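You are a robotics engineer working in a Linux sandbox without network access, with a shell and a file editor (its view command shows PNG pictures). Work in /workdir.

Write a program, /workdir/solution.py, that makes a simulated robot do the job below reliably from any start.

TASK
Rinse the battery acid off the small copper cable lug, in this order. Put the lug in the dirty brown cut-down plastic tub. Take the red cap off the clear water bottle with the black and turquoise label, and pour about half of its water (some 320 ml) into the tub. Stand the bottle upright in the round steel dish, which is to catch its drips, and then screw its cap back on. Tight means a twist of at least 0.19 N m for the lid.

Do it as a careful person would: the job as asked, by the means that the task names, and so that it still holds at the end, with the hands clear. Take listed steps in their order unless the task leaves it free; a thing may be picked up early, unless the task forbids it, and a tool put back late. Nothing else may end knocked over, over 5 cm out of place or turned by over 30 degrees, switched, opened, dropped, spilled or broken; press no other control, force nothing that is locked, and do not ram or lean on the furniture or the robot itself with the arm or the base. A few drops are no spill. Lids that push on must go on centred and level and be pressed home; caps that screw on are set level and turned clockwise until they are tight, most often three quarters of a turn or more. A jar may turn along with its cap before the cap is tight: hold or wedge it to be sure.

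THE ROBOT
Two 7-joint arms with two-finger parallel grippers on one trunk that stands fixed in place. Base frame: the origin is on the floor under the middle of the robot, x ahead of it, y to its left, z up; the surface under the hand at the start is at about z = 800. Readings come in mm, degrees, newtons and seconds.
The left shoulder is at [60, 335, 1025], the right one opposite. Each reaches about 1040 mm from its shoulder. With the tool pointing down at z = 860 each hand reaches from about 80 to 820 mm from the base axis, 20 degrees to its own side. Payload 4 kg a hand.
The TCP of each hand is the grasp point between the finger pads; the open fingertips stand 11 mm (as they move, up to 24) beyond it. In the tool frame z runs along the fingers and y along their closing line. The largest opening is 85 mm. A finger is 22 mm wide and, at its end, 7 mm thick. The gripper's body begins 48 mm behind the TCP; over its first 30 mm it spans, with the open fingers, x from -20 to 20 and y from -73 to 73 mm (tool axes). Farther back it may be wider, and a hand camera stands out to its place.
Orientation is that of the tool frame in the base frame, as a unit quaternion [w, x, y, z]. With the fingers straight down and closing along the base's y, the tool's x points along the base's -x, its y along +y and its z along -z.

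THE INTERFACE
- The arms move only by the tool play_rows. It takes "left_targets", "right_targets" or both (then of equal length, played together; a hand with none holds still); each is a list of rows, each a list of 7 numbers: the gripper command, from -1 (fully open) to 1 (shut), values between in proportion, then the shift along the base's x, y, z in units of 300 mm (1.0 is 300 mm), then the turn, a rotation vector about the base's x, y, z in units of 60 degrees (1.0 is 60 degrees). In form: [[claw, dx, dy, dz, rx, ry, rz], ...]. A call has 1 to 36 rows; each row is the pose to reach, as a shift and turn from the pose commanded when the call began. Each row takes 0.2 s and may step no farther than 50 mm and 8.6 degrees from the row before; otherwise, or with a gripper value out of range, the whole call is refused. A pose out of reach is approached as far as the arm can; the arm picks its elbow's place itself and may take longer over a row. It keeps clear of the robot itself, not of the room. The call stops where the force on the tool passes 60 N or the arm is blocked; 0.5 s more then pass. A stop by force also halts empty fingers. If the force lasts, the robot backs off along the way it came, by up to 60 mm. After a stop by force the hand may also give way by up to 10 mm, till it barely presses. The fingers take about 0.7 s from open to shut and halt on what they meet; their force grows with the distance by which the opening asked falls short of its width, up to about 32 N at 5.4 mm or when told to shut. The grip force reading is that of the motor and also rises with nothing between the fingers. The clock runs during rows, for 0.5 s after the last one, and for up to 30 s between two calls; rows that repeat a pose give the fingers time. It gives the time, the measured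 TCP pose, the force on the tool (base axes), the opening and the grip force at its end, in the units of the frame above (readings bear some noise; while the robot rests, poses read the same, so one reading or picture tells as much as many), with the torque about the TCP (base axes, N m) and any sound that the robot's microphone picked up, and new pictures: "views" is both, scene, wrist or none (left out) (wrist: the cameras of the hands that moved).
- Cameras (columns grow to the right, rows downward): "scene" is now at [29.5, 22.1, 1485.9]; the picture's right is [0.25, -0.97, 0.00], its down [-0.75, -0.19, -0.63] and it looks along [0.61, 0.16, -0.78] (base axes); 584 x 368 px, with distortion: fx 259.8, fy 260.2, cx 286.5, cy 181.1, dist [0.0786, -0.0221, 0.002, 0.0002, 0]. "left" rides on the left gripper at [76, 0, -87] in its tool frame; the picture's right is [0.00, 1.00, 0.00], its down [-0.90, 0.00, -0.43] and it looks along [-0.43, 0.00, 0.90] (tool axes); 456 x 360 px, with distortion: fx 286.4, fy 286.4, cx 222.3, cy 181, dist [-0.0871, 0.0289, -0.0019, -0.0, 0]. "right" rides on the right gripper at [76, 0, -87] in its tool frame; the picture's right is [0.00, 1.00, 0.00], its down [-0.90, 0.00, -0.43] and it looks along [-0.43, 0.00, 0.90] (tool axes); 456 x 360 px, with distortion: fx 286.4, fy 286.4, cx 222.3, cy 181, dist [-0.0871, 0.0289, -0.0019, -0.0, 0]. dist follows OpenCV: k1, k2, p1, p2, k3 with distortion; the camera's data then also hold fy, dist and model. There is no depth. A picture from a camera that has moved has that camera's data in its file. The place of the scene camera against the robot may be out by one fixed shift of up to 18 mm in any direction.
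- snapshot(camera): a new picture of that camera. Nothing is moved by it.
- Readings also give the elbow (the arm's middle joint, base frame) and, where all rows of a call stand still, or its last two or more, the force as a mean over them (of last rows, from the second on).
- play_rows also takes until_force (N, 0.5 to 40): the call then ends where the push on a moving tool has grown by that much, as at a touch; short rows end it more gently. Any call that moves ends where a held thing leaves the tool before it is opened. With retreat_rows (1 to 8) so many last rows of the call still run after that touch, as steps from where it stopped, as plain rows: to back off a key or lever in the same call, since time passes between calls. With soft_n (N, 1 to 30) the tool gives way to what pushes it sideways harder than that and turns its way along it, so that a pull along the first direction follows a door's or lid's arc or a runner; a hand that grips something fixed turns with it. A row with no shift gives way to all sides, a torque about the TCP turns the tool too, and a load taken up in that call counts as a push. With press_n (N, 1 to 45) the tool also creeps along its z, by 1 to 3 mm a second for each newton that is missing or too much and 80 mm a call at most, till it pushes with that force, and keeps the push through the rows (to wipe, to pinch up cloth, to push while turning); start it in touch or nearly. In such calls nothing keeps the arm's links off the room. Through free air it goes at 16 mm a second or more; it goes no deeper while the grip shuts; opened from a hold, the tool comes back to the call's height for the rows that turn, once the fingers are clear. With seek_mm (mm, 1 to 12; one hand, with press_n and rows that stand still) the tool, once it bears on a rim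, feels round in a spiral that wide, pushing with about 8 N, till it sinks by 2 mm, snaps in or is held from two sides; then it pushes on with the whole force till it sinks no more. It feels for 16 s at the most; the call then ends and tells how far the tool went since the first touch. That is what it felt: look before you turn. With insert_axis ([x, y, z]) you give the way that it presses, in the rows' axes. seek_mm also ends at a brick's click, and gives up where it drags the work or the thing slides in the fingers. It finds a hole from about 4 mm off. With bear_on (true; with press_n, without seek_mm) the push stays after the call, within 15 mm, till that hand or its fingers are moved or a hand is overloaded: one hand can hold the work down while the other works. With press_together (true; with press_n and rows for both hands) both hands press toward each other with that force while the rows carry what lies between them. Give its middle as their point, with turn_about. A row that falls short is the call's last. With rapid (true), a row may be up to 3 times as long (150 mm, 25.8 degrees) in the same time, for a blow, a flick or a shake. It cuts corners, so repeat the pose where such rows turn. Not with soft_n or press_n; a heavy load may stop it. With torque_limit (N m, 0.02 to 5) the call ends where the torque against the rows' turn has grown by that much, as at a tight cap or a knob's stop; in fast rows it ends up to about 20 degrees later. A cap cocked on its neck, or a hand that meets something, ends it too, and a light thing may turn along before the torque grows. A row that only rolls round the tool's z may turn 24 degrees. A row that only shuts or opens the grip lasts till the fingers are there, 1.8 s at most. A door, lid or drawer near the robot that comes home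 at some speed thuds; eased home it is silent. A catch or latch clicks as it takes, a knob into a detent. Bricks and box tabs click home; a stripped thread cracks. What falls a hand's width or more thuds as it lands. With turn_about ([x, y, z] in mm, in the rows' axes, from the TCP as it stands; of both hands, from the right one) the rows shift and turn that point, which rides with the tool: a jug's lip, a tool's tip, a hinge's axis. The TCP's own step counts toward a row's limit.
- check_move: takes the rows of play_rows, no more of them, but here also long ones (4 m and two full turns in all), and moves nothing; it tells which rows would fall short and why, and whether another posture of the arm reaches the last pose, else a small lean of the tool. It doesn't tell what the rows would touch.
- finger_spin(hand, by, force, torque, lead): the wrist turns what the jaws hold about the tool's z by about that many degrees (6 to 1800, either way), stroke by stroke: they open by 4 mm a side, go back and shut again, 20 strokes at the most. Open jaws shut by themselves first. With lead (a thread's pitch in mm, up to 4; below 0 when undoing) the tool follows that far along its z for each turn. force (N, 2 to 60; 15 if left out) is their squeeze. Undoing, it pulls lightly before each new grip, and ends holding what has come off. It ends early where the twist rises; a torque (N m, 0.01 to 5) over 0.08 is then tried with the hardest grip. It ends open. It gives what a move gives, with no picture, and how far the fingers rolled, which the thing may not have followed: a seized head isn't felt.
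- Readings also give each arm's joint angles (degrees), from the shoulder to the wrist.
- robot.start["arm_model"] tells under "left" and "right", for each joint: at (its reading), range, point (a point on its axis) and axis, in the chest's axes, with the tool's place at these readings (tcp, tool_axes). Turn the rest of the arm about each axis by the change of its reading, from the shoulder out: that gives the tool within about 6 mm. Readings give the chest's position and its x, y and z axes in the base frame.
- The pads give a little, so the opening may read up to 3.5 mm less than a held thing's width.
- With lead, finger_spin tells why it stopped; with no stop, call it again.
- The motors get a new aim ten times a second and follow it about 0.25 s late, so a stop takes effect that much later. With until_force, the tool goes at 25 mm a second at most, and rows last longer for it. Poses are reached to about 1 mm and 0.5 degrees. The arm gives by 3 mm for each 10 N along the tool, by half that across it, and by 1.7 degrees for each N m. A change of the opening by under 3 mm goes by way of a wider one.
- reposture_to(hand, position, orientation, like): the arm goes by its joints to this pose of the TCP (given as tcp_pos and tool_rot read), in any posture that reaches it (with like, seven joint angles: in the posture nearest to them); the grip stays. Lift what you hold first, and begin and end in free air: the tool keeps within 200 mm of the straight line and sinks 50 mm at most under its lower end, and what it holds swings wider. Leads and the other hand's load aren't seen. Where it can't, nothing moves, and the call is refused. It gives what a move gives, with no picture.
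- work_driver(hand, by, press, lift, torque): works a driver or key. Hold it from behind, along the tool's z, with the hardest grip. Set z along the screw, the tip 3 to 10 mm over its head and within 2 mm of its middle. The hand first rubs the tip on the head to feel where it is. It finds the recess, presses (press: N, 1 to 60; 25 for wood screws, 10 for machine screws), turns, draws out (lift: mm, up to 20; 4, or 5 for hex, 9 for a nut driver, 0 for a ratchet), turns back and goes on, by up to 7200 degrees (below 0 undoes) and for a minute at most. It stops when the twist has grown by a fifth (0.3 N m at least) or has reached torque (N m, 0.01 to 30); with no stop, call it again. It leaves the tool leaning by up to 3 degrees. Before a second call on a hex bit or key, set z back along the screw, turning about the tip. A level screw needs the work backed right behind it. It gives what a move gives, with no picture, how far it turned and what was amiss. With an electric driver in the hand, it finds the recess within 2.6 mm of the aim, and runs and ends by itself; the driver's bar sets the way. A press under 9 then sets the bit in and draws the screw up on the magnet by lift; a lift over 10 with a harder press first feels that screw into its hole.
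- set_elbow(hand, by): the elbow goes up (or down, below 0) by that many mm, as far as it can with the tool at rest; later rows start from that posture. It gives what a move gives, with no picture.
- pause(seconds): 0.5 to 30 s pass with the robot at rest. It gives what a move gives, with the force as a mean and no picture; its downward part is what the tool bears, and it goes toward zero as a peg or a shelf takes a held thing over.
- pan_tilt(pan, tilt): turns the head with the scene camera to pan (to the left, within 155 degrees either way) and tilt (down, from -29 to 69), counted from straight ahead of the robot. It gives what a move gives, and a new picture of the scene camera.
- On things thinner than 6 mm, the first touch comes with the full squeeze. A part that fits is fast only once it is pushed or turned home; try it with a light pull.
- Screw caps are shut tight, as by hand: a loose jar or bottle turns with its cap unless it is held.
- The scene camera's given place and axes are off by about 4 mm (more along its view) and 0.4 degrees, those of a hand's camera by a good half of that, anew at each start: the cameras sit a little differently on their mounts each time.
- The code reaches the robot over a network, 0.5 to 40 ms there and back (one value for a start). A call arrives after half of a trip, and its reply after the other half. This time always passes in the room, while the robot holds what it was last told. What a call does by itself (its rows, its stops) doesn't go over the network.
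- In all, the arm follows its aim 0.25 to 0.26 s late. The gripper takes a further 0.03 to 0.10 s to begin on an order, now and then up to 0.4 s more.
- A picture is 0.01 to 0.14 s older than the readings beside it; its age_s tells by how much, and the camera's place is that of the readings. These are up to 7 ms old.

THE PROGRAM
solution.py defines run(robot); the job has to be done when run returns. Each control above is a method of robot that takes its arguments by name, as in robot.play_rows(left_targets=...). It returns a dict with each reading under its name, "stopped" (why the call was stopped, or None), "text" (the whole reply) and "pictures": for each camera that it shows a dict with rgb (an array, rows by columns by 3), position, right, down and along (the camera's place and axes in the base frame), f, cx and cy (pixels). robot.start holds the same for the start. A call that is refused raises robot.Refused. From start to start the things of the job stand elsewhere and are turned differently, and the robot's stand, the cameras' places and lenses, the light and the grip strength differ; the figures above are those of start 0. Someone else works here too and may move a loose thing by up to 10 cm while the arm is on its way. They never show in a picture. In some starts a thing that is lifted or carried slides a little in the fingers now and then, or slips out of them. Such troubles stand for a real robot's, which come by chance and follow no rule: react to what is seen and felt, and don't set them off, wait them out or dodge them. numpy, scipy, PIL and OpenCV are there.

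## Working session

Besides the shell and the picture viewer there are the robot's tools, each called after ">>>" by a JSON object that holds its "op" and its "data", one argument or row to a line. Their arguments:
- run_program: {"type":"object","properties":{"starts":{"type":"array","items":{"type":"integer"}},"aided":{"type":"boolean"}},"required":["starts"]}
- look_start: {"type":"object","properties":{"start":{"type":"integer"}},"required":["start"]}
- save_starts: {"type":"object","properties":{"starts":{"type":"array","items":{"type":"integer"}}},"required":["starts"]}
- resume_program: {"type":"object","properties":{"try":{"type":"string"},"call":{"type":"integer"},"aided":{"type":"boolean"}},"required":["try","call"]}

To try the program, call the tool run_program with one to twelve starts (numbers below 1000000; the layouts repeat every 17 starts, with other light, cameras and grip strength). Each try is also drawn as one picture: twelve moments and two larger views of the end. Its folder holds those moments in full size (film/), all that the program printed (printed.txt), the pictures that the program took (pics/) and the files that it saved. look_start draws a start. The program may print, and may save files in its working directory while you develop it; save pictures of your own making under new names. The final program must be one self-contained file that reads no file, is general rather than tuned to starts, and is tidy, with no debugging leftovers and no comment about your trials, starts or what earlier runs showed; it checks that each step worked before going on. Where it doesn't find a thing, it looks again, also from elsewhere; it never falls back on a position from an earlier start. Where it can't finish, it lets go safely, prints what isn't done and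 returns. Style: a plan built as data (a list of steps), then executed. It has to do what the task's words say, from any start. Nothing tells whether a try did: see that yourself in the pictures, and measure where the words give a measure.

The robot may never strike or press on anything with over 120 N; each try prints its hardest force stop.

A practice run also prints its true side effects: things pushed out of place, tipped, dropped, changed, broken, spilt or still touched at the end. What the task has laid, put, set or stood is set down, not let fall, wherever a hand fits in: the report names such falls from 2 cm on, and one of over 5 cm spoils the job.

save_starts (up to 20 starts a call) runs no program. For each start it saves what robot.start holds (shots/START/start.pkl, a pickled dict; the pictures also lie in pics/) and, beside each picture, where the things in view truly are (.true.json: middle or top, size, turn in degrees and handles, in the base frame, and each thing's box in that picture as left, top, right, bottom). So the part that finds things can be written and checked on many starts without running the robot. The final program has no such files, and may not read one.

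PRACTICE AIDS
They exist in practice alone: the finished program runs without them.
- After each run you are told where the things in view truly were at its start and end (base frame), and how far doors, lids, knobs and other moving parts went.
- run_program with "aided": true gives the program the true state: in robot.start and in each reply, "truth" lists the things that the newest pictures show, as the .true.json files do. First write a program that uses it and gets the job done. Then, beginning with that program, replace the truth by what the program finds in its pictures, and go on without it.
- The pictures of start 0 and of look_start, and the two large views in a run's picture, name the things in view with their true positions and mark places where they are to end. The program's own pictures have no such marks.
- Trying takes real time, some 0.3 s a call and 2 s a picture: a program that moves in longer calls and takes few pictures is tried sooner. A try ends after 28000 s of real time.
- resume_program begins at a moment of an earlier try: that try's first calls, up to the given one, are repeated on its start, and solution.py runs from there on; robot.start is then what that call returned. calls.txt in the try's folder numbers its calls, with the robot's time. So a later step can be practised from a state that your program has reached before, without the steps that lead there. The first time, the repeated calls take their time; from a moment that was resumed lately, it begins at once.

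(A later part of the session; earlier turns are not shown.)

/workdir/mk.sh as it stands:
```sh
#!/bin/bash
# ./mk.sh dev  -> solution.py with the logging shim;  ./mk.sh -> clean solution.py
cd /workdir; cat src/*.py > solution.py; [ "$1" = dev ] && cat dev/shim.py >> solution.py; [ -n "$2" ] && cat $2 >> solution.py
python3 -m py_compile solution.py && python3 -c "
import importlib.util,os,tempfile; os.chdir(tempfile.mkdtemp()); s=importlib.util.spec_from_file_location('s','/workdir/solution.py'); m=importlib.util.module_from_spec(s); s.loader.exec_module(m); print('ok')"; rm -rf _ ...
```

```bash
cd /workdir && cat src/20_vision* dev/x_drop.py dev/ed.py
```

```text
# -------------------------------------------------------------------------------------- vision

UPRIGHT, ON_ITS_SIDE, UPSIDE_DOWN = "upright", "on its side", "upside down"
Find = namedtuple("Find", "place score azimuth lie", defaults=(0.0, UPRIGHT))


class View:
    """A picture with its camera. Colours are logarithms, so that a cast is a mere offset."""

    def __init__(self, picture):
        self.position = np.array(picture["position"], float)
        self.axes = np.array([picture["right"], picture["down"], picture["along"]], float)
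        self.focal = np.array([picture["f"], picture.get("fy", picture["f"])], float)
        self.centre = np.array([picture["cx"], picture["cy"]], float)
        self.lens = np.array(picture.get("dist", np.zeros(5)), float)
        red, green, blue = np.moveaxis(np.log(np.asarray(picture["rgb"], np.float32) + 10), -1, 0)
        self.colours = np.dstack([(red + green + blue) / 3, red - green, green - blue])

    def project(self, points):
        """The pixels of points, and whether they lie in the picture."""
        x, y, depth = np.moveaxis((points - self.position) @ self.axes.T, -1, 0)
        x, y = x / np.maximum(depth, 1), y / np.maximum(depth, 1)
        k1, k2, p1, p2, k3 = self.lens
        square = x * x + y * y
        radial = 1 + square * (k1 + square * (k2 + square * k3))
        u = self.centre[0] + self.focal[0] * (x * radial + 2 * p1 * x * y + p2 * (square + 2 * x * x))
        v = self.centre[1] + self.focal[1] * (y * radial + 2 * p2 * x * y + p1 * (square + 2 * y * y))
        rows, columns = self.colours.shape[:2]
        shown = (depth > 1) & (square < 3) & (u >= 0) & (u <= columns - 1) & (v >= 0) & (v <= rows - 1)
        return u, v, shown

    def sample(self, points):
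        """The colours (light, red, yellow) at a grid of points, and where there are any."""
        u, v, shown = self.project(points)
        u, v = (np.clip(c, -9, 9999).astype(np.float32) for c in (u, v))
        return cv2.remap(self.colours, u, v, cv2.INTER_CUBIC, borderMode=cv2.BORDER_REPLICATE), shown

    def grain(self, place):
        """The size of a pixel at a place."""
        return float(np.linalg.norm(place - self.position) / self.focal[0])

    def slide(self, place, z):
        """The point at height z that lies on the line of sight through a place."""
        ray = place - self.position
        return self.position + ray * (z - self.position[2]) / ray[2]


class Plan:
    """What a view shows of a level area, redrawn as a map with x along its rows."""

    def __init__(self, view, area, z, step):
        self.step, self.corner = step, np.array([area[0], area[2], z], float)
        x, y = np.arange(area[0], area[1], step), np.arange(area[2], area[3], step)
        self.points = np.stack(np.broadcast_arrays(x[:, None], y[None, :], z), -1)
        colours, self.shown = view.sample(self.points)
        self.light, self.red, self.yellow = np.moveaxis(colours, -1, 0)

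    def place(self, cell):
        return self.corner + np.array([cell[0], cell[1], 0.0]) * self.step

    def distance(self, place):
        return np.hypot(self.points[..., 0] - place[0], self.points[..., 1] - place[1])

    def ring_map(self, radius, blur):
        """For each cell, how much of a circle round it runs along edges (1 is all of it)."""
        field, power = 0, 0
        for layer in (self.light, self.red, self.yellow):
            slope = sum(unit * ndimage.gaussian_filter(layer, blur / self.step, order=order)
                        for unit, order in ((1, (1, 0)), (1j, (0, 1)))) * blur / self.step
            field, power = field + slope ** 2, power + np.abs(slope) ** 2
        field = self.shown * field / (power + 0.03 ** 2)
        reach = int((radius + 4 * blur) / self.step)
        ticks = np.arange(-reach, reach + 1) * self.step
        offset = ticks[:, None] + 1j * ticks[None, :]
        band = np.exp(-0.5 * ((np.abs(offset) - radius) / (1.2 * blur)) ** 2)
        kernel = band * np.exp(-2j * np.angle(offset)) / band.sum()
        return signal.fftconvolve(field, kernel, mode="same").real

    def peaks(self, score, spacing, least, most=12):
        """The places and heights of a score map's tops, best first, to a fraction of a cell."""
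        tops = (score == ndimage.maximum_filter(score, int(spacing / self.step) | 1)) & (score > least)
        found = []
        for i, j in np.argwhere(tops[1:-1, 1:-1]) + 1:
            cell = [k + 0.5 * (a - c) / min(a - 2 * b + c, -1e-9)
                    for k, (a, b, c) in ((i, score[i - 1:i + 2, j]), (j, score[i, j - 1:j + 2]))]
            found.append(Find(self.place(cell), float(score[i, j])))
        return best_first(found)[:most]


def best_first(finds):
    return sorted(finds, key=lambda find: -find.score)


def find_rims(view, area, radius, z):
    """Round rims in an area, each with the colours within and without it."""
    grain = view.grain(middle_of(area, z))
    plan = Plan(view, widened(area, radius + 45), z, float(np.clip(0.7 * grain, 1.0, 2.0)))
    layers = np.dstack([plan.light, plan.red, plan.yellow])
    for rim in plan.peaks(plan.ring_map(radius, max(1.3, 0.7 * grain)), radius / 2, 0.2):
        distance = plan.distance(rim.place)
        within = plan.shown & (distance < radius - 5)
        without = plan.shown & (distance > radius + 8) & (distance < radius + 45)
        if inside(area, rim.place) and within.sum() > 100 and without.sum() > 100:
            yield rim, layers[within], layers[without]


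def find_tubs(view, area):
    """A rim with darker, browner colours within than without."""
    found = []
    for rim, within, without in find_rims(view, area, TUB_RADIUS, TUB_RIM):
        light, red, yellow = np.percentile(within - np.median(without, 0), [50, 50, 80], axis=0).diagonal()
        brown = 0.5 * min(-light, 0.4) + 2 * min(yellow, 0.15) - 2 * max(red - 0.12, 0)
        found.append(Find(rim.place, rim.score + brown))
    return best_first(find for find in found if find.score > 0.78)


def find_dishes(view, area):
    """A rim with an even light grey within."""
    found = []
    for rim, within, without in find_rims(view, area, DISH_RADIUS, DISH_RIM):
        light, red, yellow = np.moveaxis(within - np.median(without, 0), -1, 0)
        grey = np.mean((light > -0.1) & (red < 0.02) & (red > -0.25) & (np.abs(yellow - 0.03) < 0.12))
        found.append(Find(rim.place, rim.score + 0.2 * grey + 0.5 * min(np.median(light), 0.2)))
    return best_first(find for find in found if find.score > 0.65)


def find_lugs(view, area, z=BENCH + 4.0):
    """Copper-coloured spots of a lug's size that lie by themselves; the azimuth points to the barrel."""
    grain = view.grain(middle_of(area, z))
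    plan = Plan(view, widened(area, 60), z, float(np.clip(0.6 * grain, 0.6, 1.5)))
    copper = ndimage.gaussian_filter(plan.red + 0.6 * plan.yellow, 1.0 / plan.step)
    coarse = cv2.resize(copper, None, fx=plan.step / 5, fy=plan.step / 5, interpolation=cv2.INTER_AREA)
    copper -= cv2.resize(ndimage.median_filter(coarse, 13), copper.shape[::-1])
    copper *= plan.shown
    rough = ndimage.gaussian_gradient_magnitude(plan.light, 2 / plan.step) / plan.step > 0.025
    found = []
    for spot in plan.peaks(ndimage.gaussian_filter(copper, 6 / plan.step), 30, 0.05, 60):
        if not inside(area, spot.place):
            continue
        i, j = ((spot.place - plan.corner)[:2] / plan.step).astype(int)
        reach = int(45 / plan.step)
        window = np.s_[i - reach:i + reach + 1, j - reach:j + reach + 1]
        points, patch = plan.points[window], copper[window]
        distance = np.linalg.norm(points - spot.place, axis=-1)
        strength = np.percentile(patch[distance < 12], 90)
        blobs, _ = ndimage.label(ndimage.binary_dilation(patch > 0.45 * strength, iterations=2))
        blob = np.isin(blobs, blobs[distance < 7]) & (patch > 0.45 * strength)
        if blob.sum() < 12 or not plan.shown[window][distance < 30].all():
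            continue
        cloud = points[blob]
        directions = np.linalg.eigh(np.cov(cloud[:, :2].T))[1]
        spread = cloud[:, :2] @ directions
        low, high = np.percentile(spread, [1, 99], axis=0)
        width, length = high - low
        across, along = (spread - (low + high) / 2).T
        barrel = directions[:, 1] * (1 if np.mean(along * across ** 2) < 0 else -1)
        misfit = ((length - LUG_LENGTH) / 9) ** 2 + ((width - LUG_WIDTH) / (4 + grain)) ** 2
        ground = ~blob & (distance > 24) & (distance < 44)
        clutter = np.mean(np.abs(patch[ground]) > 0.15) + np.mean(rough[window][ground])
        redness = np.median(plan.red[window][blob]) - np.median(plan.red[window][~blob])
        yellowness = np.median(plan.yellow[window][blob]) - np.median(plan.yellow[window][~blob])
        hue = np.degrees(np.arctan2(yellowness, redness))
        score = min(strength, 0.42) / 0.42 - 0.2 * misfit - clutter - ((hue - 36) / 20) ** 2
        found.append(Find(at_height(directions @ (low + high) / 2, z), score, bearing((0, 0), barrel)))
    return best_first(find for find in found if find.score > 0.1)


def shows_copper(view, place, reach):
    """Whether a lug's worth of something redder and lighter than its ground lies near a place."""
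    plan = Plan(view, around(place, reach), place[2], 0.8)
    near = plan.shown & (plan.distance(place) < reach)
    copper = ndimage.gaussian_filter(plan.red + 0.3 * plan.light, 1.0)
    area = np.sum(near & (copper > np.median(copper[near]) + 0.15)) * plan.step ** 2
    return area > 150


def find_caps(view, area, top):
    """Bright red patches with the outline of an upright cap whose top is at the given height."""
    z = top - CAP_HEIGHT / 2

    def redness(plan):
        return plan.shown * np.clip((plan.red + np.minimum(plan.yellow, 0) - 0.55) / 0.45, 0, 1)

    rough = Plan(view, widened(area, 20), z, 2.0)
    found = []
    for spot in rough.peaks(ndimage.gaussian_filter(redness(rough), 5), 24, 0.3, 20):
        plan = Plan(view, around(spot.place, 70), z, max(0.4, 0.4 * view.grain(spot.place)))
        circle = [spot.place + CAP_RADIUS * heading(a) for a in range(0, 360, 10)]
        outline = np.array([view.slide(p + rise * UP, z) - spot.place
                            for p in circle for rise in (-CAP_HEIGHT / 2 + 1, CAP_HEIGHT / 2 - 1)])
        reach = int((np.abs(outline).max() + 8) / plan.step)
        corners = np.round((outline[:, 1::-1] / plan.step + reach) * 16).astype(np.int32)
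        body = cv2.fillConvexPoly(np.zeros((2 * reach + 1,) * 2, np.uint8), cv2.convexHull(corners), 1, shift=4)
        depth = (ndimage.distance_transform_edt(body) - ndimage.distance_transform_edt(1 - body)) * plan.step
        within, without = np.exp(-np.abs(depth) / 6) * (depth > 0), np.exp(depth / 3) * (depth < 0)
        kernel = within / within.sum() - without / without.sum()
        found += plan.peaks(signal.correlate(redness(plan), kernel, "same", "fft"), 24, 0.2, 1)
    return best_first(Find(at_height(find.place, top), find.score)
                      for find in found if find.score > 0.4 and inside(area, find.place))


def find_bottles(view, area):
    """Caps at a standing bottle's height with the label's turquoise band under them."""
    found = []
    for cap in find_caps(view, area, BENCH + CAP_TOP):
        facing = bearing(cap.place, view.position)
        band = np.array([[at_height(cap.place + BOTTLE_RADIUS * heading(facing + a), BENCH + rise)
                          for a in range(-70, 71, 5)] for rise in range(95, 150, 2)])
        colours, shown = view.sample(band)
        turquoise = np.mean(shown & (colours[..., 1] < -0.25))
        if turquoise > 0.02:
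            found.append(Find(cap.place, cap.score + min(turquoise, 0.2)))
    return best_first(found)


def find_cap_tops(view, area, top):
    """Caps seen from close above, placed by the round edge of their tops."""
    found = []
    for cap in find_caps(view, area, top):
        plan = Plan(view, around(cap.place, 30), top, 0.3)
        edge = np.max([plan.ring_map(CAP_RADIUS + more, 0.5) for more in (-1, -0.5, 0, 0.5)], axis=0)
        found += plan.peaks(edge * (plan.distance(cap.place) < 8), 10, 0.45, 1)
    return best_first(found)


def is_hollow(view, place):
    """Whether a cap on the bench shows a dark wall within its bright rim."""
    middle = at_height(view.slide(place, BENCH + CAP_HEIGHT / 2), BENCH + CAP_HEIGHT)
    rings = np.array([[middle + radius * heading(a) for a in range(0, 360, 10)] for radius in np.arange(16.5, 8, -0.5)])
    light, red, yellow = np.moveaxis(view.sample(rings)[0], -1, 0)
    glow = light + (2 * red + yellow) / 3
    dip = np.percentile(np.max(np.maximum.accumulate(glow) - glow, axis=0), 70)
    return dip > 0.55


def find_loose_caps(view, area):
    """Red spots of a cap's size on the bench, and how they lie; the azimuth is a lying one's axis."""
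    z = BENCH + 14
    plan = Plan(view, widened(area, 50), z, min(0.6 * view.grain(middle_of(area, z)), 1.5))
    if not plan.shown.any():
        return []
    red = ndimage.gaussian_filter(plan.red + np.minimum(plan.yellow, 0), 1.0)
    red = plan.shown * (red - np.median(red[plan.shown]))
    blobs, _ = ndimage.label(ndimage.binary_fill_holes(red > 0.27))
    sizes = np.bincount(blobs.ravel()) * plan.step ** 2
    found = []
    for number in np.flatnonzero((sizes > 600) & (sizes < 4000)):
        cloud = plan.points[blobs == number]
        place = cloud.mean(0)
        slope = apart(place, view.position) / (view.position[2] - z)
        expected = np.pi * CAP_RADIUS ** 2 + 2 * CAP_RADIUS * CAP_HEIGHT * slope + 60 + 130 * view.grain(place)
        spreads, directions = np.linalg.eigh(np.cov(cloud[:, :2].T))
        oblong = np.sqrt(spreads[1] / spreads[0])
        score = (min(np.percentile(red[blobs == number], 80), 0.8)
                 - abs(np.log(sizes[number] / expected)) - max(oblong - 1.5 - 0.3 * slope, 0))
        if score > 0.5 and inside(area, place):
            lie = ON_ITS_SIDE if oblong > 1.24 else UPSIDE_DOWN if is_hollow(view, place) else UPRIGHT
            found.append(Find(place, score, bearing((0, 0), directions[:, 0]), lie))
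    return best_first(found)


def find_necks(view, area, foot):
    """Open bottles from above, by the thin red ring that stays on the neck."""
    plan = Plan(view, widened(area, 25), foot + RING_HEIGHT + 1, 0.5)
    lines = plan.shown * np.clip(ndimage.white_tophat(ndimage.gaussian_filter(plan.red, 1.0), 15) / 0.25, 0, 1)
    ticks = np.arange(-25, 25.1, plan.step)
    off = np.hypot(ticks[:, None], ticks[None, :]) - RING_RADIUS
    band, flanks = np.exp(-0.5 * (off / 1.2) ** 2), np.exp(-0.5 * ((np.abs(off) - 6) / 1.5) ** 2)
    score = signal.fftconvolve(lines, band / band.sum() - flanks / flanks.sum(), mode="same")
    return [Find(at_height(find.place, foot + BOTTLE_HEIGHT), find.score)
            for find in plan.peaks(score, 20, 0.33) if inside(area, find.place)]


def ring_rise(view, pose):
    """How far along the held bottle its neck's red ring is from the TCP, if it shows."""
    upright = pose.frame @ tool_frame(0, BOTTLE_SLANT).T
    facing = bearing((0, 0), (view.position - pose.position) @ upright)
    rises = np.arange(50.0, 135.0, 0.5)
    arcs = np.array([[RING_RADIUS * heading(facing + a) + rise * UP for a in range(-20, 21, 4)] for rise in rises])
    colours, shown = view.sample(pose.position + arcs @ upright.T)
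    line = ndimage.white_tophat(np.median(colours[..., 1] * shown, axis=1), 25)
    return rises[line > 0.7 * line.max()].mean() if line.max() > 0.55 else None


def clutter(view, place, reach=60):
    """The share of the ground near a place that does not show as bare bench."""
    plan = Plan(view, around(place, 3 * reach), BENCH, 2.0)
    if not plan.shown.any():
        return 1.0
    tinted = sum(np.abs(ndimage.gaussian_filter(layer, 1) - np.median(layer[plan.shown]))
                 for layer in (plan.red, plan.yellow)) > 0.2
    edged = ndimage.gaussian_gradient_magnitude(plan.light, 1) > 0.12
    return float(np.mean((tinted | edged | ~plan.shown)[plan.distance(place) < reach]))


# How a thing is found, the room that the hands leave it, and the openings at which it is held.
Thing = namedtuple("Thing", "name finder radius top widths")
LUG = Thing("lug", find_lugs, LUG_LENGTH / 2, BENCH + 10, (5, 20))
TUB = Thing("tub", find_tubs, TUB_RADIUS, TUB_RIM, None)
DISH = Thing("dish", find_dishes, DISH_RADIUS, DISH_RIM, None)
BOTTLE = Thing("bottle", find_bottles, BOTTLE_RADIUS + 12, DISH_FLOOR + CAP_TOP, (60, 78))
CAP = Thing("cap", find_loose_caps, CAP_RADIUS, BENCH + CAP_HEIGHT, (19, 39))


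# ---- DEV: drop the cap at points along its way and recover it
def run(robot):
    _S['t0'] = _tm.time(); _truth(robot.start); cell = Cell(robot); hand = cell.left
    rng = np.random.default_rng(int(abs(robot.start['left_tcp_pos'][1] * 10 + robot.start['pictures']['scene']['f'] * 1000)))
    try:
        for act in (survey, hold_bottle, unscrew_cap, set_cap_aside, lift_bottle, stand_bottle_in_dish, hold_bottle, pick_up_cap):
            if not carry_out(cell, STEP_OF[act]): return print('early end')
        for n in range(3):
            seated = cell.ground + CAP_TOP + THREAD_RISE + CAP_GRIP
            over = cap_pose(cell, cell.places[BOTTLE], seated + 50)
            beside = shifted(over, -38 * heading(bearing(hand.shoulder, over.position)))
            hand.move(raised(hand.aim, seated + 50))
            path = hand.path(beside, 45, 8, eased=True); k = int(rng.integers(1, len(path)))
            path += [path[-1]] * 5
            rows = [[1.0 if i < k else 0.05, *(p.position - hand.aim.position) / 300, *turn_between(hand.aim.frame, p.frame) / 60] for i, p in enumerate(path[:k + 5])]
            at = path[min(k + 1, len(path) - 1)].position
            cell.call('play_rows', left_targets=np.array(rows).tolist()); hand.aim = hand.pose; hand.load = None; hand.claw = 0.05
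            cell.places[CAP] = hand.pose.position; cell.call('pause', seconds=3)
            _S['truth'].pop('lid', None); first = []
            old = _S['truth']
            class Spy(dict):
                def update(s, d):
                    if 'lid' in d and not first: first.append(d['lid'])
                    dict.update(s, d)
            _S['truth'] = Spy(old); t0 = cell.readings['clock']
            ok = carry_out(cell, STEP_OF[pick_up_cap]._replace(tries=2))
            print('DROP', at[:2].round(), 'bottle', cell.places[BOTTLE][:2].round(), '->', first and (first[0]['centre'], first[0].get('tilt')), ok, round(cell.readings['clock'] - t0))
            if not ok: return
    except Exception:
        _log(_tb.format_exc()); raise
def sub(f, old, new):
    s=open(f).read(); assert s.count(old)==1, (f, old, s.count(old)); open(f,'w').write(s.replace(old,new))
def between(f, a, b, new):
    s=open(f).read(); assert s.count(a)==1, (f,a,s.count(a)); i=s.index(a); j=s.index(b,i); open(f,'w').write(s[:i]+new+s[j:])
H,V,A,S,P,D=('src/00_head.py','src/20_vision.py','src/30_hand.py','src/40_steps.py','src/50_plan.py','dev/shim.py')
```

```bash
cd /workdir && ./mk.sh dev && cp -r src dev/src_v4; nproc; free -g
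```

```text
ok
2
               total        used        free      shared  buff/cache   available
Mem:               3           0           3           0           0           3
Swap:              0           0           0
```

>>> {"op": "run_program", "data": {
  "starts": [2,6,7,10,17,18,20,21],
  "aided": true
}}

```text
start 2: the program ran to its end; ended at 254 s after 150 calls; force stops 0; side effects: none; picture: runs/017_start2/film.png
truly, at the start (base frame, mm): cable lug middle [407.0, -317.0, 805.0], turned 176.0 degrees; cut-down tub middle [427.0, -41.0, 837.0], turned 105.0 degrees; deionised water bottle middle [469.0, 171.0, 921.0], turned -103.0 degrees; dish top [712.0, 148.0, 814.0], turned 100.0 degrees; lid middle [469.0, 171.0, 1035.0], turned -103.0 degrees
truly, at the end (base frame, mm): cut-down tub middle [428.0, -42.0, 837.0], turned 106.0 degrees; deionised water bottle middle [710.0, 154.0, 935.0], turned -132.0 degrees; dish top [712.0, 148.0, 814.0], turned 100.0 degrees; lid middle [710.0, 154.0, 1049.0], turned -114.0 degrees; scrap of emery cloth middle [712.0, -365.0, 806.0], its own corners [[696.0, -322.0, 805.0], [692.0, -407.0, 807.0], [729.0, -408.0, 806.0], [732.0, -324.0, 807.0]], 94% lying open; starter armature middle [791.0, -260.0, 834.0], turned -131.0 degrees; steel parts dish middle [712.0, 148.0, 821.0], turned 100.0 degrees; shift fork middle [817.0, -239.0, 868.0], turned to -0.0 degrees (shut 0.0, open 22.0); taped carton middle [755.0, -137.0, 818.0], turned -89.0 degrees; solenoid plunger middle [771.0, -355.0, 813.0], turned -80.0 degrees; carbon brush middle [728.0, -458.0, 811.0], turned -80.0 degrees; centre plate middle [807.0, -241.0, 839.0], turned to 0.0 degrees (shut 0.0, open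 360.0); tester switch middle [718.0, 332.0, 824.0], turned to -17.9 degrees (shut -18.0, open 18.0)
truly, parts that move: centre plate turns from 0 (shut) to 360 (open) degrees: 0 at the start, 0 to 0 on the way, 0 at the end; shift fork turns from 0 (shut) to 22 (open) degrees: -0 at the start, -0 to -0 on the way, -0 at the end; drive pinion slides from 0 (shut) to 15 (open) mm: -0 at the start, -0 to -0 on the way, -0 at the end; tester switch turns from -18 (shut) to 18 (open) degrees: -17.9 at the start, -17.9 to -17.9 on the way, -17.9 at the end; growler switch turns from -18 (shut) to 18 (open) degrees: -17.9 at the start, -17.9 to -17.9 on the way, -17.9 at the end; spray trigger turns from 0 (shut) to 16 (open) degrees: -0 at the start, -0 to -0 on the way, -0 at the end
About 320 ml are in the tub.
The cap took 265 degrees and a twist of 0.61 N m.
The job is done.

start 6: the program ran to its end; ended at 255 s after 153 calls; force stops 0; side effects: none; picture: runs/017_start6/film.png
truly, at the start (base frame, mm): cable lug middle [469.0, -436.0, 805.0], turned -78.0 degrees; cut-down tub middle [518.0, -128.0, 837.0], turned 165.0 degrees; deionised water bottle middle [437.0, 363.0, 921.0], turned -131.0 degrees; dish top [655.0, 178.0, 814.0], turned 102.0 degrees; lid middle [437.0, 363.0, 1035.0], turned -131.0 degrees; tester switch middle [668.0, 282.0, 824.0], turned to -17.9 degrees (shut -18.0, open 18.0)
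truly, at the end (base frame, mm): cut-down tub middle [519.0, -129.0, 837.0], turned 164.0 degrees; deionised water bottle middle [658.0, 177.0, 935.0], turned -137.0 degrees; dish top [655.0, 178.0, 814.0], turned 102.0 degrees; lid middle [658.0, 177.0, 1049.0], turned -165.0 degrees; starter armature middle [741.0, -310.0, 834.0], turned -131.0 degrees; scrap of emery cloth middle [662.0, -415.0, 806.0], its own corners [[646.0, -372.0, 805.0], [642.0, -457.0, 807.0], [679.0, -458.0, 806.0], [682.0, -374.0, 807.0]], 94% lying open; taped carton middle [705.0, -187.0, 818.0], turned -89.0 degrees; shift fork middle [767.0, -288.0, 868.0], turned to -0.0 degrees (shut 0.0, open 22.0); centre plate middle [757.0, -291.0, 839.0], turned to 0.0 degrees (shut 0.0, open 360.0); solenoid plunger middle [722.0, -405.0, 813.0], turned -80.0 degrees; drive pinion middle [777.0, -267.0, 834.0], slid to -0.0 (shut 0.0, open 15.0); tester switch middle [668.0, 282.0, 824.0], turned to -17.9 degrees (shut -18.0, open 18.0); steel parts dish middle [655.0, 178.0, 821.0], turned 102.0 degrees
truly, parts that move: tester switch turns from -18 (shut) to 18 (open) degrees: -17.9 at the start, -17.9 to -17.9 on the way, -17.9 at the end; shift fork turns from 0 (shut) to 22 (open) degrees: -0 at the start, -0 to -0 on the way, -0 at the end; centre plate turns from 0 (shut) to 360 (open) degrees: 0 at the start, 0 to 0 on the way, 0 at the end; drive pinion slides from 0 (shut) to 15 (open) mm: -0 at the start, -0 to -0 on the way, -0 at the end; plier handle turns from 0 (shut) to 42 (open) degrees: 24.1 at the start, 24.1 to 24.1 on the way, 24.1 at the end; growler switch turns from -18 (shut) to 18 (open) degrees: -17.9 at the start, -17.9 to -17.9 on the way, -17.9 at the end
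About 319 ml are in the tub.
The cap took 261 degrees and a twist of 0.43 N m.
The job is done.

start 7: the program ran to its end; ended at 256 s after 150 calls; force stops 0; side effects: none; picture: runs/017_start7/film.png
truly, at the start (base frame, mm): cable lug middle [360.0, -52.0, 805.0], turned 112.0 degrees; cut-down tub middle [465.0, -331.0, 837.0], turned 51.0 degrees; deionised water bottle middle [448.0, 395.0, 921.0], turned -172.0 degrees; dish top [623.0, 40.0, 815.0], turned -34.0 degrees; lid middle [448.0, 395.0, 1035.0], turned -172.0 degrees
truly, at the end (base frame, mm): cut-down tub middle [465.0, -331.0, 837.0], turned 51.0 degrees; deionised water bottle middle [618.0, 41.0, 936.0], turned 169.0 degrees; lid middle [616.0, 41.0, 1050.0], turned 138.0 degrees; starter armature middle [741.0, -310.0, 834.0], turned -131.0 degrees; scrap of emery cloth middle [662.0, -415.0, 806.0], its own corners [[646.0, -372.0, 805.0], [642.0, -457.0, 807.0], [679.0, -458.0, 806.0], [682.0, -374.0, 807.0]], 94% lying open; shift fork middle [767.0, -288.0, 868.0], turned to -0.0 degrees (shut 0.0, open 22.0); taped carton middle [705.0, -187.0, 818.0], turned -89.0 degrees; centre plate middle [757.0, -291.0, 839.0], turned to 0.0 degrees (shut 0.0, open 360.0); solenoid plunger middle [722.0, -405.0, 813.0], turned -80.0 degrees; carbon brush middle [690.0, -472.0, 811.0], turned 10.0 degrees; drive pinion middle [777.0, -267.0, 834.0], slid to -0.0 (shut 0.0, open 15.0); steel parts dish middle [623.0, 40.0, 822.0], turned -34.0 degrees; carbon brush middle [678.0, -508.0, 811.0], turned -80.0 degrees; rubber ring middle [772.0, -383.0, 806.0], turned -90.0 degrees
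truly, parts that move: centre plate turns from 0 (shut) to 360 (open) degrees: 0 at the start, 0 to 0 on the way, 0 at the end; drive pinion slides from 0 (shut) to 15 (open) mm: -0 at the start, -0 to -0 on the way, -0 at the end; tester switch turns from -18 (shut) to 18 (open) degrees: -17.9 at the start, -17.9 to -17.9 on the way, -17.9 at the end; shift fork turns from 0 (shut) to 22 (open) degrees: -0 at the start, -0 to -0 on the way, -0 at the end; growler switch turns from -18 (shut) to 18 (open) degrees: -17.9 at the start, -17.9 to -17.9 on the way, -17.9 at the end
About 333 ml are in the tub.
The cap took 264 degrees and a twist of 0.46 N m.
The job is done.

start 10: the program ran to its end; ended at 243 s after 146 calls; force stops 0; side effects: none; picture: runs/017_start10/film.png
truly, at the start (base frame, mm): cable lug middle [462.0, -367.0, 805.0], turned -41.0 degrees; cut-down tub middle [533.0, 68.0, 837.0], turned -101.0 degrees; deionised water bottle middle [427.0, 232.0, 921.0], turned 32.0 degrees; dish top [721.0, 177.0, 814.0], turned -50.0 degrees; lid middle [427.0, 232.0, 1035.0], turned 32.0 degrees
truly, at the end (base frame, mm): cut-down tub middle [534.0, 68.0, 837.0], turned -101.0 degrees; deionised water bottle middle [723.0, 178.0, 935.0], turned 0.0 degrees; dish top [721.0, 177.0, 814.0], turned -51.0 degrees; lid middle [723.0, 178.0, 1049.0], turned 15.0 degrees; steel parts dish middle [721.0, 177.0, 821.0], turned -51.0 degrees; scrap of emery cloth middle [762.0, -315.0, 806.0], its own corners [[746.0, -272.0, 805.0], [742.0, -357.0, 807.0], [779.0, -358.0, 806.0], [782.0, -274.0, 807.0]], 94% lying open
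truly, parts that move: tester switch turns from -18 (shut) to 18 (open) degrees: -17.9 at the start, -17.9 to -17.9 on the way, -17.9 at the end; growler switch turns from -18 (shut) to 18 (open) degrees: -17.9 at the start, -17.9 to -17.9 on the way, -17.9 at the end; drive pinion slides from 0 (shut) to 15 (open) mm: -0 at the start, -0 to -0 on the way, -0 at the end; shift fork turns from 0 (shut) to 22 (open) degrees: -0 at the start, -0 to -0 on the way, -0 at the end; centre plate turns from 0 (shut) to 360 (open) degrees: 0 at the start, 0 to 0 on the way, 0 at the end
About 311 ml are in the tub.
The cap took 264 degrees and a twist of 0.43 N m.
The job is done.

start 17: the program ran to its end; ended at 250 s after 149 calls; force stops 0; side effects: none; picture: runs/017_start17/film.png
truly, at the start (base frame, mm): cable lug middle [548.0, -312.0, 805.0], turned -95.0 degrees; cut-down tub middle [557.0, -84.0, 837.0], turned 81.0 degrees; deionised water bottle middle [430.0, 364.0, 921.0], turned -12.0 degrees; dish top [709.0, 176.0, 814.0], turned -118.0 degrees; lid middle [430.0, 364.0, 1035.0], turned -12.0 degrees
truly, at the end (base frame, mm): cut-down tub middle [557.0, -85.0, 837.0], turned 81.0 degrees; deionised water bottle middle [707.0, 179.0, 935.0], turned -20.0 degrees; dish top [709.0, 176.0, 814.0], turned -118.0 degrees; lid middle [707.0, 179.0, 1049.0], turned -50.0 degrees; scrap of emery cloth middle [712.0, -415.0, 806.0], its own corners [[696.0, -372.0, 805.0], [692.0, -457.0, 807.0], [729.0, -458.0, 806.0], [732.0, -374.0, 807.0]], 94% lying open; starter armature middle [791.0, -310.0, 834.0], turned -131.0 degrees; tester switch middle [718.0, 282.0, 824.0], turned to -17.9 degrees (shut -18.0, open 18.0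); taped carton middle [755.0, -187.0, 818.0], turned -89.0 degrees; steel parts dish middle [709.0, 176.0, 821.0], turned -118.0 degrees; shift fork middle [817.0, -288.0, 868.0], turned to -0.0 degrees (shut 0.0, open 22.0); centre plate middle [807.0, -291.0, 839.0], turned to 0.0 degrees (shut 0.0, open 360.0)
truly, parts that move: shift fork turns from 0 (shut) to 22 (open) degrees: -0 at the start, -0 to -0 on the way, -0 at the end; centre plate turns from 0 (shut) to 360 (open) degrees: 0 at the start, 0 to 0 on the way, 0 at the end; tester switch turns from -18 (shut) to 18 (open) degrees: -17.9 at the start, -17.9 to -17.9 on the way, -17.9 at the end; growler switch turns from -18 (shut) to 18 (open) degrees: -17.9 at the start, -17.9 to -17.9 on the way, -17.9 at the end
About 318 ml are in the tub.
The cap took 265 degrees and a twist of 0.41 N m.
The job is done.

start 18: the program ran to its end; ended at 244 s after 152 calls; force stops 0; side effects: none; picture: runs/017_start18/film.png
truly, at the start (base frame, mm): cable lug middle [524.0, -418.0, 805.0], turned 21.0 degrees; cut-down tub middle [494.0, -293.0, 837.0], turned -27.0 degrees; deionised water bottle middle [354.0, 43.0, 921.0], turned 144.0 degrees; dish top [628.0, 137.0, 814.0], turned 114.0 degrees; lid middle [354.0, 43.0, 1035.0], turned 144.0 degrees; steel parts dish middle [628.0, 137.0, 821.0], turned 114.0 degrees
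truly, at the end (base frame, mm): cut-down tub middle [536.0, -242.0, 837.0], turned -27.0 degrees; deionised water bottle middle [626.0, 141.0, 935.0], turned 104.0 degrees; dish top [628.0, 137.0, 814.0], turned 114.0 degrees; lid middle [626.0, 141.0, 1049.0], turned 149.0 degrees; starter armature middle [741.0, -310.0, 834.0], turned -131.0 degrees; scrap of emery cloth middle [662.0, -415.0, 806.0], its own corners [[646.0, -372.0, 805.0], [642.0, -457.0, 807.0], [679.0, -458.0, 806.0], [682.0, -374.0, 807.0]], 94% lying open; taped carton middle [705.0, -187.0, 818.0], turned -89.0 degrees; shift fork middle [767.0, -289.0, 868.0], turned to -0.0 degrees (shut 0.0, open 22.0); centre plate middle [757.0, -291.0, 839.0], turned to 0.0 degrees (shut 0.0, open 360.0); solenoid plunger middle [721.0, -405.0, 813.0], turned -80.0 degrees; drive pinion middle [777.0, -268.0, 834.0], slid to -0.0 (shut 0.0, open 15.0); steel parts dish middle [628.0, 137.0, 821.0], turned 114.0 degrees; tester switch middle [668.0, 282.0, 824.0], turned to -17.9 degrees (shut -18.0, open 18.0); rubber ring middle [772.0, -383.0, 806.0], turned -90.0 degrees
truly, parts that move: shift fork turns from 0 (shut) to 22 (open) degrees: -0 at the start, -0 to -0 on the way, -0 at the end; centre plate turns from 0 (shut) to 360 (open) degrees: 0 at the start, 0 to 0 on the way, 0 at the end; drive pinion slides from 0 (shut) to 15 (open) mm: -0 at the start, -0 to -0 on the way, -0 at the end; spray trigger turns from 0 (shut) to 16 (open) degrees: -0 at the start, -0 to -0 on the way, -0 at the end; tester switch turns from -18 (shut) to 18 (open) degrees: -17.9 at the start, -17.9 to -17.9 on the way, -17.9 at the end; growler switch turns from -18 (shut) to 18 (open) degrees: -17.9 at the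 start, -17.9 to -17.9 on the way, -17.9 at the end
About 318 ml are in the tub.
The cap took 265 degrees and a twist of 0.61 N m.
The job is done.

start 20: the program ran to its end; ended at 252 s after 156 calls; force stops 0; side effects: none; picture: runs/017_start20/film.png
truly, at the start (base frame, mm): cable lug middle [394.0, -347.0, 805.0], turned 164.0 degrees; cut-down tub middle [536.0, -115.0, 837.0], turned 41.0 degrees; deionised water bottle middle [523.0, 224.0, 921.0], turned -50.0 degrees; dish top [707.0, 138.0, 815.0], turned 142.0 degrees; lid middle [523.0, 224.0, 1035.0], turned -50.0 degrees; steel parts dish middle [707.0, 138.0, 822.0], turned 142.0 degrees
truly, at the end (base frame, mm): cut-down tub middle [537.0, -118.0, 837.0], turned 41.0 degrees; deionised water bottle middle [707.0, 142.0, 936.0], turned -62.0 degrees; dish top [707.0, 137.0, 815.0], turned 143.0 degrees; lid middle [707.0, 143.0, 1050.0], turned -80.0 degrees; scrap of emery cloth middle [712.0, -365.0, 806.0], its own corners [[696.0, -322.0, 805.0], [692.0, -407.0, 807.0], [729.0, -408.0, 806.0], [732.0, -324.0, 807.0]], 94% lying open; starter armature middle [791.0, -260.0, 834.0], turned -131.0 degrees; steel parts dish middle [707.0, 138.0, 822.0], turned 143.0 degrees; shift fork middle [817.0, -239.0, 868.0], turned to -0.0 degrees (shut 0.0, open 22.0); solenoid plunger middle [771.0, -355.0, 813.0], turned -80.0 degrees; taped carton middle [755.0, -137.0, 818.0], turned -89.0 degrees; centre plate middle [807.0, -241.0, 839.0], turned to 0.0 degrees (shut 0.0, open 360.0)
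truly, parts that move: shift fork turns from 0 (shut) to 22 (open) degrees: -0 at the start, -0 to -0 on the way, -0 at the end; centre plate turns from 0 (shut) to 360 (open) degrees: 0 at the start, 0 to 0 on the way, 0 at the end; spray trigger turns from 0 (shut) to 16 (open) degrees: -0 at the start, -0 to -0 on the way, -0 at the end; tester switch turns from -18 (shut) to 18 (open) degrees: -17.9 at the start, -17.9 to -17.9 on the way, -17.9 at the end; growler switch turns from -18 (shut) to 18 (open) degrees: -17.9 at the start, -17.9 to -17.9 on the way, -17.9 at the end; drive pinion slides from 0 (shut) to 15 (open) mm: -0 at the start, -0 to -0 on the way, -0 at the end
About 307 ml are in the tub.
The cap took 264 degrees and a twist of 0.44 N m.
The job is done.

start 21: the program ran to its end; ended at 253 s after 157 calls; force stops 0; side effects: none; picture: runs/017_start21/film.png
truly, at the start (base frame, mm): cable lug middle [430.0, -231.0, 805.0], turned -175.0 degrees; cut-down tub middle [485.0, 76.0, 837.0], turned 175.0 degrees; deionised water bottle middle [511.0, 273.0, 921.0], turned -53.0 degrees; dish top [740.0, 77.0, 815.0], turned 60.0 degrees; lid middle [511.0, 273.0, 1035.0], turned -53.0 degrees
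truly, at the end (base frame, mm): cut-down tub middle [487.0, 74.0, 837.0], turned 175.0 degrees; deionised water bottle middle [740.0, 77.0, 936.0], turned -77.0 degrees; lid middle [738.0, 78.0, 1050.0], turned -86.0 degrees; steel parts dish middle [755.0, 80.0, 822.0], turned 62.0 degrees; scrap of emery cloth middle [762.0, -365.0, 806.0], its own corners [[746.0, -322.0, 805.0], [742.0, -407.0, 807.0], [779.0, -408.0, 806.0], [782.0, -324.0, 807.0]], 94% lying open
truly, parts that move: centre plate turns from 0 (shut) to 360 (open) degrees: 0 at the start, 0 to 0 on the way, 0 at the end; tester switch turns from -18 (shut) to 18 (open) degrees: -17.9 at the start, -17.9 to -17.9 on the way, -17.9 at the end; shift fork turns from 0 (shut) to 22 (open) degrees: -0 at the start, -0 to -0 on the way, -0 at the end; drive pinion slides from 0 (shut) to 15 (open) mm: -0 at the start, -0 to -0 on the way, -0 at the end; growler switch turns from -18 (shut) to 18 (open) degrees: -17.9 at the start, -17.9 to -17.9 on the way, -17.9 at the end
About 314 ml are in the tub.
The cap took 262 degrees and a twist of 0.42 N m.
The job is done.
```

```bash
cd /workdir && F='s/ F\[[^]]*\] T\[[^]]*\]//; s/np.float64//g; s/; (tub|dish|lug)[^;]*//g; s/ e\[[^]]*\]//; s/ q\[[^]]*\]//; s/ +/ /g'; for s in 2 6 7 10 17 18 20 21; do echo "== $s"; grep -E '^\[|##|>|gauge' runs/017_start$s/log.txt | cut -c1-110 | grep -vE '^\[.*True' | grep -vE 'mean|the job|The job|push' | sort | uniq -c | sort -rn | head -14; done 2>&1 | head -120
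```

```text
== 2
      2       gauge right 0.0 true 2.5
      1 ## The cap took 265 degrees and a twist of 0.61 N m.
      1 ## About 320 ml are in the tub.
      1       gauge right 4.0 true 2.2
      1       gauge right 4.0 true 1.7
      1       gauge right 4.0 true 1.6
      1       gauge right 0.0 true 2.4
      1       gauge left 4.0 true 2.2
      1       > the left tool went since the first touch: [1.6, -1.2, -16.1]
      1       > stopped in row 6 (right hand): the force on the tool changed by as much as was asked; the commanded po
      1       > stopped in row 6 (left hand): the force on the tool changed by as much as was asked; the commanded pos
      1       > stopped in row 3 (right hand): the force on the tool changed by as much as was asked; the commanded po
      1       > stopped in row 3 (left hand): it sank and bears again, or is held from two sides; the commanded pose i
      1       > stopped in row 17 (right hand): the force on the tool changed by as much as was asked; the commanded p
== 6
      2       gauge right 2.2 true 0.1
      2       gauge right 0.0 true 0.4
      1 ## The cap took 261 degrees and a twist of 0.43 N m.
      1 ## About 319 ml are in the tub.
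      1       gauge right 2.2 true -0.0
      1       gauge right 0.0 true -0.3
      1       gauge left 2.2 true -0.4
      1       > the left tool went since the first touch: [1.0, -0.6, -15.9]
      1       > stopped in row 6 (right hand): the force on the tool changed by as much as was asked; the commanded po
      1       > stopped in row 6 (left hand): the force on the tool changed by as much as was asked; the commanded pos
      1       > stopped in row 3 (right hand): the force on the tool changed by as much as was asked; the commanded po
      1       > stopped in row 3 (left hand): it sank and bears again, or is held from two sides; the commanded pose i
      1       > stopped in row 17 (right hand): the force on the tool changed by as much as was asked; the commanded p
      1       > stopped in row 11 (left hand): the torque grew by the amount asked; the commanded pose is now the meas
== 7
      2       gauge right 0.0 true -0.2
      1 ## The cap took 264 degrees and a twist of 0.46 N m.
      1 ## About 333 ml are in the tub.
      1       gauge right 10.8 true 7.4
      1       gauge right 10.8 true 7.0
      1       gauge right 10.8 true 6.9
      1       gauge right 0.0 true 6.9
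      1       gauge left 10.8 true 6.4
      1       > stopped in row 9 (left hand): the force on the tool changed by as much as was asked; the commanded pos
      1       > stopped in row 6 (right hand): the force on the tool changed by as much as was asked; the commanded po
      1       > stopped in row 3 (right hand): the force on the tool changed by as much as was asked; the commanded po
      1       > stopped in row 15 (right hand): the force on the tool changed by as much as was asked; the commanded p
      1       > stopped in row 12 (left hand): the torque grew by the amount asked; the commanded pose is now the meas
== 10
      2       gauge right 0.0 true 0.3
      1 ## The cap took 264 degrees and a twist of 0.43 N m.
      1 ## About 311 ml are in the tub.
      1       gauge right 1.0 true 0.1
      1       gauge right 1.0 true 0.0
      1       gauge right 1.0 true -0.5
      1       gauge right 0.0 true 0.1
      1       gauge left 1.0 true 0.1
      1       > the left tool went since the first touch: [1.8, 0.2, -16.0]
      1       > stopped in row 6 (right hand): the force on the tool changed by as much as was asked; the commanded po
      1       > stopped in row 5 (left hand): the force on the tool changed by as much as was asked; the commanded pos
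      1       > stopped in row 3 (left hand): it sank and bears again, or is held from two sides; the commanded pose i
      1       > stopped in row 2 (right hand): the force on the tool changed by as much as was asked; the commanded po
      1       > stopped in row 19 (right hand): the force on the tool changed by as much as was asked; the commanded p
== 17
      2       gauge right 0.0 true 0.2
      1 ## The cap took 265 degrees and a twist of 0.41 N m.
      1 ## About 318 ml are in the tub.
      1       gauge right 2.5 true 0.4
      1       gauge right 2.5 true 0.1
      1       gauge right 2.5 true -0.5
      1       gauge right 0.0 true -0.0
      1       gauge left 2.5 true 0.1
      1       > the left tool went since the first touch: [2.3, -0.3, -15.3]
      1       > stopped in row 6 (right hand): the force on the tool changed by as much as was asked; the commanded po
      1       > stopped in row 6 (left hand): the force on the tool changed by as much as was asked; the commanded pos
      1       > stopped in row 3 (right hand): the force on the tool changed by as much as was asked; the commanded po
      1       > stopped in row 3 (left hand): it sank and bears again, or is held from two sides; the commanded pose i
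      1       > stopped in row 17 (right hand): the force on the tool changed by as much as was asked; the commanded p
== 18
      2       gauge right 0.0 true 0.1
      1 ## The cap took 265 degrees and a twist of 0.61 N m.
      1 ## About 318 ml are in the tub.
      1       gauge right 2.8 true 0.1
      1       gauge right 2.8 true -0.7
      1       gauge right 2.8 true -0.6
      1       gauge right 0.0 true -0.1
      1       gauge left 2.8 true -0.2
      1       > stopped in row 9 (left hand): the force on the tool changed by as much as was asked; the commanded pos
      1       > stopped in row 6 (right hand): the force on the tool changed by as much as was asked; the commanded po
      1       > stopped in row 3 (right hand): the force on the tool changed by as much as was asked; the commanded po
      1       > stopped in row 18 (right hand): the force on the tool changed by as much as was asked; the commanded p
      1       > stopped in row 12 (left hand): the torque grew by the amount asked; the commanded pose is now the meas
== 20
      2       gauge right 0.0 true 0.8
      1 ## The cap took 264 degrees and a twist of 0.44 N m.
      1 ## About 307 ml are in the tub.
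      1       gauge right 8.0 true 5.8
      1       gauge right 8.0 true 5.6
      1       gauge right 8.0 true 5.5
      1       gauge right 0.0 true 5.4
      1       gauge left 8.0 true 4.7
      1       > the left tool went since the first touch: [0.4, 0.8, -15.8]
      1       > stopped in row 7 (left hand): the force on the tool changed by as much as was asked; the commanded pos
      1       > stopped in row 6 (right hand): the force on the tool changed by as much as was asked; the commanded po
      1       > stopped in row 3 (right hand): the force on the tool changed by as much as was asked; the commanded po
      1       > stopped in row 3 (left hand): it sank and bears again, or is held from two sides; the commanded pose i
      1       > stopped in row 19 (right hand): the force on the tool changed by as much as was asked; the commanded p
== 21
      2       gauge right 0.0 true -1.0
      1 ## The cap took 262 degrees and a twist of 0.42 N m.
      1 ## About 314 ml are in the tub.
      1       gauge right 2.5 true 1.0
      1       gauge right 2.5 true 0.9
      1       gauge right 2.5 true 0.5
      1       gauge right 0.0 true -1.1
      1       gauge left 2.5 true 1.1
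      1       > stopped in row 9 (left hand): the force on the tool changed by as much as was asked; the commanded pos
      1       > stopped in row 6 (right hand): the force on the tool changed by as much as was asked; the commanded po
      1       > stopped in row 5 (left hand): the torque grew by the amount asked; the commanded pose is now the measu
      1       > stopped in row 3 (right hand): the force on the tool changed by as much as was asked; the commanded po
      1       > stopped in row 19 (right hand): the force on the tool changed by as much as was asked; the commanded p
      1       > stopped in row 17 (right hand): the force on the tool changed by as much as was asked; the commanded p
```

```bash
cd /workdir && sed -E 's/ T\[[^]]*\]//; s/np.float64//g; s/; (tub|lug)[^;]*//g; s/ e\[[^]]*\]//; s/ q\[[^]]*\]//; s/ +/ /g' runs/017_start21/log.txt | awk '/stand the bottle/{p=1} p' | cut -c1-220 | head -60
```

```text
===== stand the bottle in the dish
 168.1 snap 21 right lug [493. 78. 809.] y-137.0 t0; bottle [ 353. 50. 1043.] y-27.0 t1; lid [ 472. 234. 1218.] y-168.0 t4; dish [740. 77. 822.] y60.0 t1
 gauge right 2.5 true 1.0
 170.6 play_r l 9 p[ 718.9 239.1 1229.1] w33.7/36 F[-0.4 -0.5 -0.1]
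 170.6 snap 22 left lug [493. 78. 809.] y-137.0 t0; bottle [ 353. 50. 1043.] y-27.0 t1; lid [ 715. 239. 1219.] y-162.0 t7; dish [740. 77. 822.] y60.0 t1
 spot dish (array([741.1, 75.8, 841. ]), 0.94, 0, 'upright') ERR [ 1.1 -1.2] shift [-1.2 -0.1 -0.7]
 175.7 play_r r 22 p[ 741.5 76.3 1026.9] w70.4/32 F[ 0.6 -0.1 -2.9]
 175.7 snap 23 right lug [493. 78. 809.] y-137.0 t0; bottle [ 742. 77. 1042.] y-75.0 t0; lid [ 715. 239. 1219.] y-162.0 t7; dish [740. 77. 822.] y60.0 t1
 gauge right 2.5 true 0.9
 175.7 snap 24 left lug [493. 78. 809.] y-137.0 t0; bottle [ 742. 77. 1042.] y-75.0 t0; lid [ 715. 239. 1219.] y-162.0 t7; dish [740. 77. 822.] y60.0 t1
 177.1 play_r r 4 p[741.6 75.7 979.3] w70.4/32 F[ 0.1 0.9 -3.9]
 181.0 play_r r 19 {'until_force': 3.5} p[742.1 75.8 922.2] w70.4/32 F[ 0.4 1.1 -1.1]
 > stopped in row 17 (right hand): the force on the tool changed by as much as was asked; the commanded pose now lies on the row's line, as far along as the tool got
 182.1 play_r r 5 {'until_force': 3.5} p[740.9 75.8 921.5] w70.4/32 F[-2.6 -1.9 -0.7]
 > stopped in row 3 (right hand): the force on the tool changed by as much as was asked; the commanded pose now lies on the row's line, as far along as the tool got
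 182.1 snap 25 right lug [493. 78. 809.] y-137.0 t0; bottle [742. 77. 937.] y-75.0 t0; lid [ 715. 239. 1219.] y-162.0 t7; dish [747. 78. 822.] y59.0 t1
 gauge right 2.5 true 0.5
 182.1 snap 26 left lug [493. 78. 809.] y-137.0 t0; bottle [742. 77. 940.] y-75.0 t1; lid [ 715. 239. 1219.] y-163.0 t7; dish [748. 78. 822.] y59.0 t1
 184.6 play_r r 1 p[741.9 75. 923.1] w85.0/0 F[-0.1 -0.5 0.8]
 185.5 play_r r 2 p[741.9 75.2 919.3] w85.0/0 F[ 0.2 0.4 -0.4]
 185.5 snap 27 left lug [493. 78. 809.] y-137.0 t0; bottle [740. 76. 936.] y-76.0 t1; lid [ 715. 239. 1219.] y-162.0 t7; dish [756. 80. 822.] y62.0 t1
[186s/652] stand_bottle_in_dish True
===== take hold of the bottle
 186.5 play_r l 2 p[ 697.8 231.3 1229.6] w33.7/36 F[-0.5 -0.1 0.6]
 186.5 snap 28 left lug [493. 78. 809.] y-137.0 t0; bottle [740. 76. 936.] y-76.0 t1; lid [ 694. 232. 1219.] y-163.0 t6; dish [756. 80. 822.] y62.0 t1
 spot bottle (array([ 738.8, 76.2, 1057. ]), 0.58, 0, 'upright') ERR [-1.2 0.2] shift [-1.2 -0.1 -0.7]
 187.5 play_r r 2 p[739.5 76.2 919.3] w85.0/0 F[-0.6 0.8 0.1]
 188.4 play_r r 1 p[739.5 76.2 919.4] w78.1/0 F[ 0.3 -0.4 0.4]
 189.5 play_r r 1 p[739.8 75.8 919.7] w71.0/22 F[-1.2 -0.1 3.3]
 190.7 play_r r 1 p[739.6 75.7 919.8] w70.4/34 F[-0.2 0.3 2.2]
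 190.7 snap 29 left lug [493. 78. 809.] y-137.0 t0; bottle [741. 77. 936.] y-76.0 t1; lid [ 695. 232. 1219.] y-163.0 t6; dish [755. 80. 822.] y62.0 t1
 spot bottle (array([ 739.7, 77.2, 1057. ]), 0.66, 0, 'upright') ERR [-1.3 0.2] shift [-1.2 -0.1 -0.7]
[191s/663] hold_bottle True
===== set the cap on the neck
 192.5 play_r l 6 p[ 703.4 91.3 1117.4] w33.7/35 F[-0.4 -0.3 -0.3]
 193.4 play_r l 2 p[ 703. 91.4 1099.3] w33.7/35 F[ 0.3 0.2 -0.6]
 193.4 snap 30 left lug [493. 78. 809.] y-137.0 t0; bottle [741. 78. 936.] y-76.0 t1; lid [ 700. 93. 1089.] y-175.0 t7; dish [755. 80. 822.] y62.0 t1
 194.6 play_r l 3 p[ 740.8 78.2 1093. ] w33.7/35 F[-0.3 0.5 -0.4]
 195.5 play_r l 2 p[ 742.5 77.6 1093.6] w33.7/35 F[-0.3 -0.2 0. ]
 198.1 play_r l 9 {'until_force': 4} p[ 742.8 76.9 1065.3] w33.7/35 F[ 0.3 -0.1 0.1]
 > stopped in row 9 (left hand): the force on the tool changed by as much as was asked; the commanded pose now lies on the row's line, as far along as the tool got
 199.2 play_r l 1 p[ 742.9 77. 1065.2] w49.5/0 F[ 0.7 1.2 -0.6]
 199.2 snap 31 left lug [493. 78. 809.] y-137.0 t0; bottle [740. 78. 936.] y-76.0 t1; lid [ 739. 79. 1053.] y-175.0 t1; dish [755. 80. 822.] y62.0 t1
[199s/683] set_cap_on_neck True
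===== screw the cap tight
 199.2 snap 32 left lug [493. 78. 809.] y-137.0 t0; bottle [740. 78. 936.] y-76.0 t1; lid [ 739. 79. 1053.] y-175.0 t1; dish [755. 80. 822.] y62.0 t1
 200.1 play_r l 1 p[ 742.9 77. 1065.3] w49.5/0 F[ 0. -0.6 -0.7]
 202.3 play_r l 8 p[ 738.3 78.7 1067.4] w49.5/0 F[-0.6 0.4 0.5]
 203.2 play_r l 1 p[ 738.2 78.8 1068.7] w34.5/37 F[-0.8 -0.4 1.7]
 206.5 play_r l 14 {'torque_limit': 0.25} p[ 739.2 79.1 1068.1] w34.5/37 F[ 0.5 -1.1 1.3]
 207.4 play_r l 1 p[ 738.3 79.3 1066.8] w50.4/0 F[ 0. -0.3 -0.4]
 211.3 play_r l 16 p[ 738.1 79.2 1066.7] w50.4/0 F[-0.5 -0.3 -0.3]
 212.2 play_r l 2 p[ 739.2 78.3 1067.3] w50.4/0 F[ 0. 0.4 -0.2]
 213.8 play_r l 1 p[ 739.1 78.5 1067.2] w34.5/37 F[ 0.2 -0.1 0. ]
 217.1 play_r l 14 {'torque_limit': 0.25} p[ 738.9 78.9 1066.3] w34.5/36 F[ 1.6 -1.7 0.6]
 218.0 play_r l 1 p[ 737.9 79. 1065.3] w50.1/0 F[0.2 0.4 0.2]
 221.5 play_r l 15 p[ 738.1 79.5 1065.7] w50.1/0 F[0.6 0. 0. ]
 222.5 play_r l 2 p[ 738.1 78.5 1065.7] w50.1/0 F[0.2 0.2 0.2]
 223.6 play_r l 1 p[ 738.1 78.3 1065.6] w34.1/36 F[ 0.4 -1.7 0.9]
 226.9 play_r l 14 {'torque_limit': 0.25} p[ 738.4 80. 1064.8] w34.1/37 F[0.7 0.2 1.4]
```

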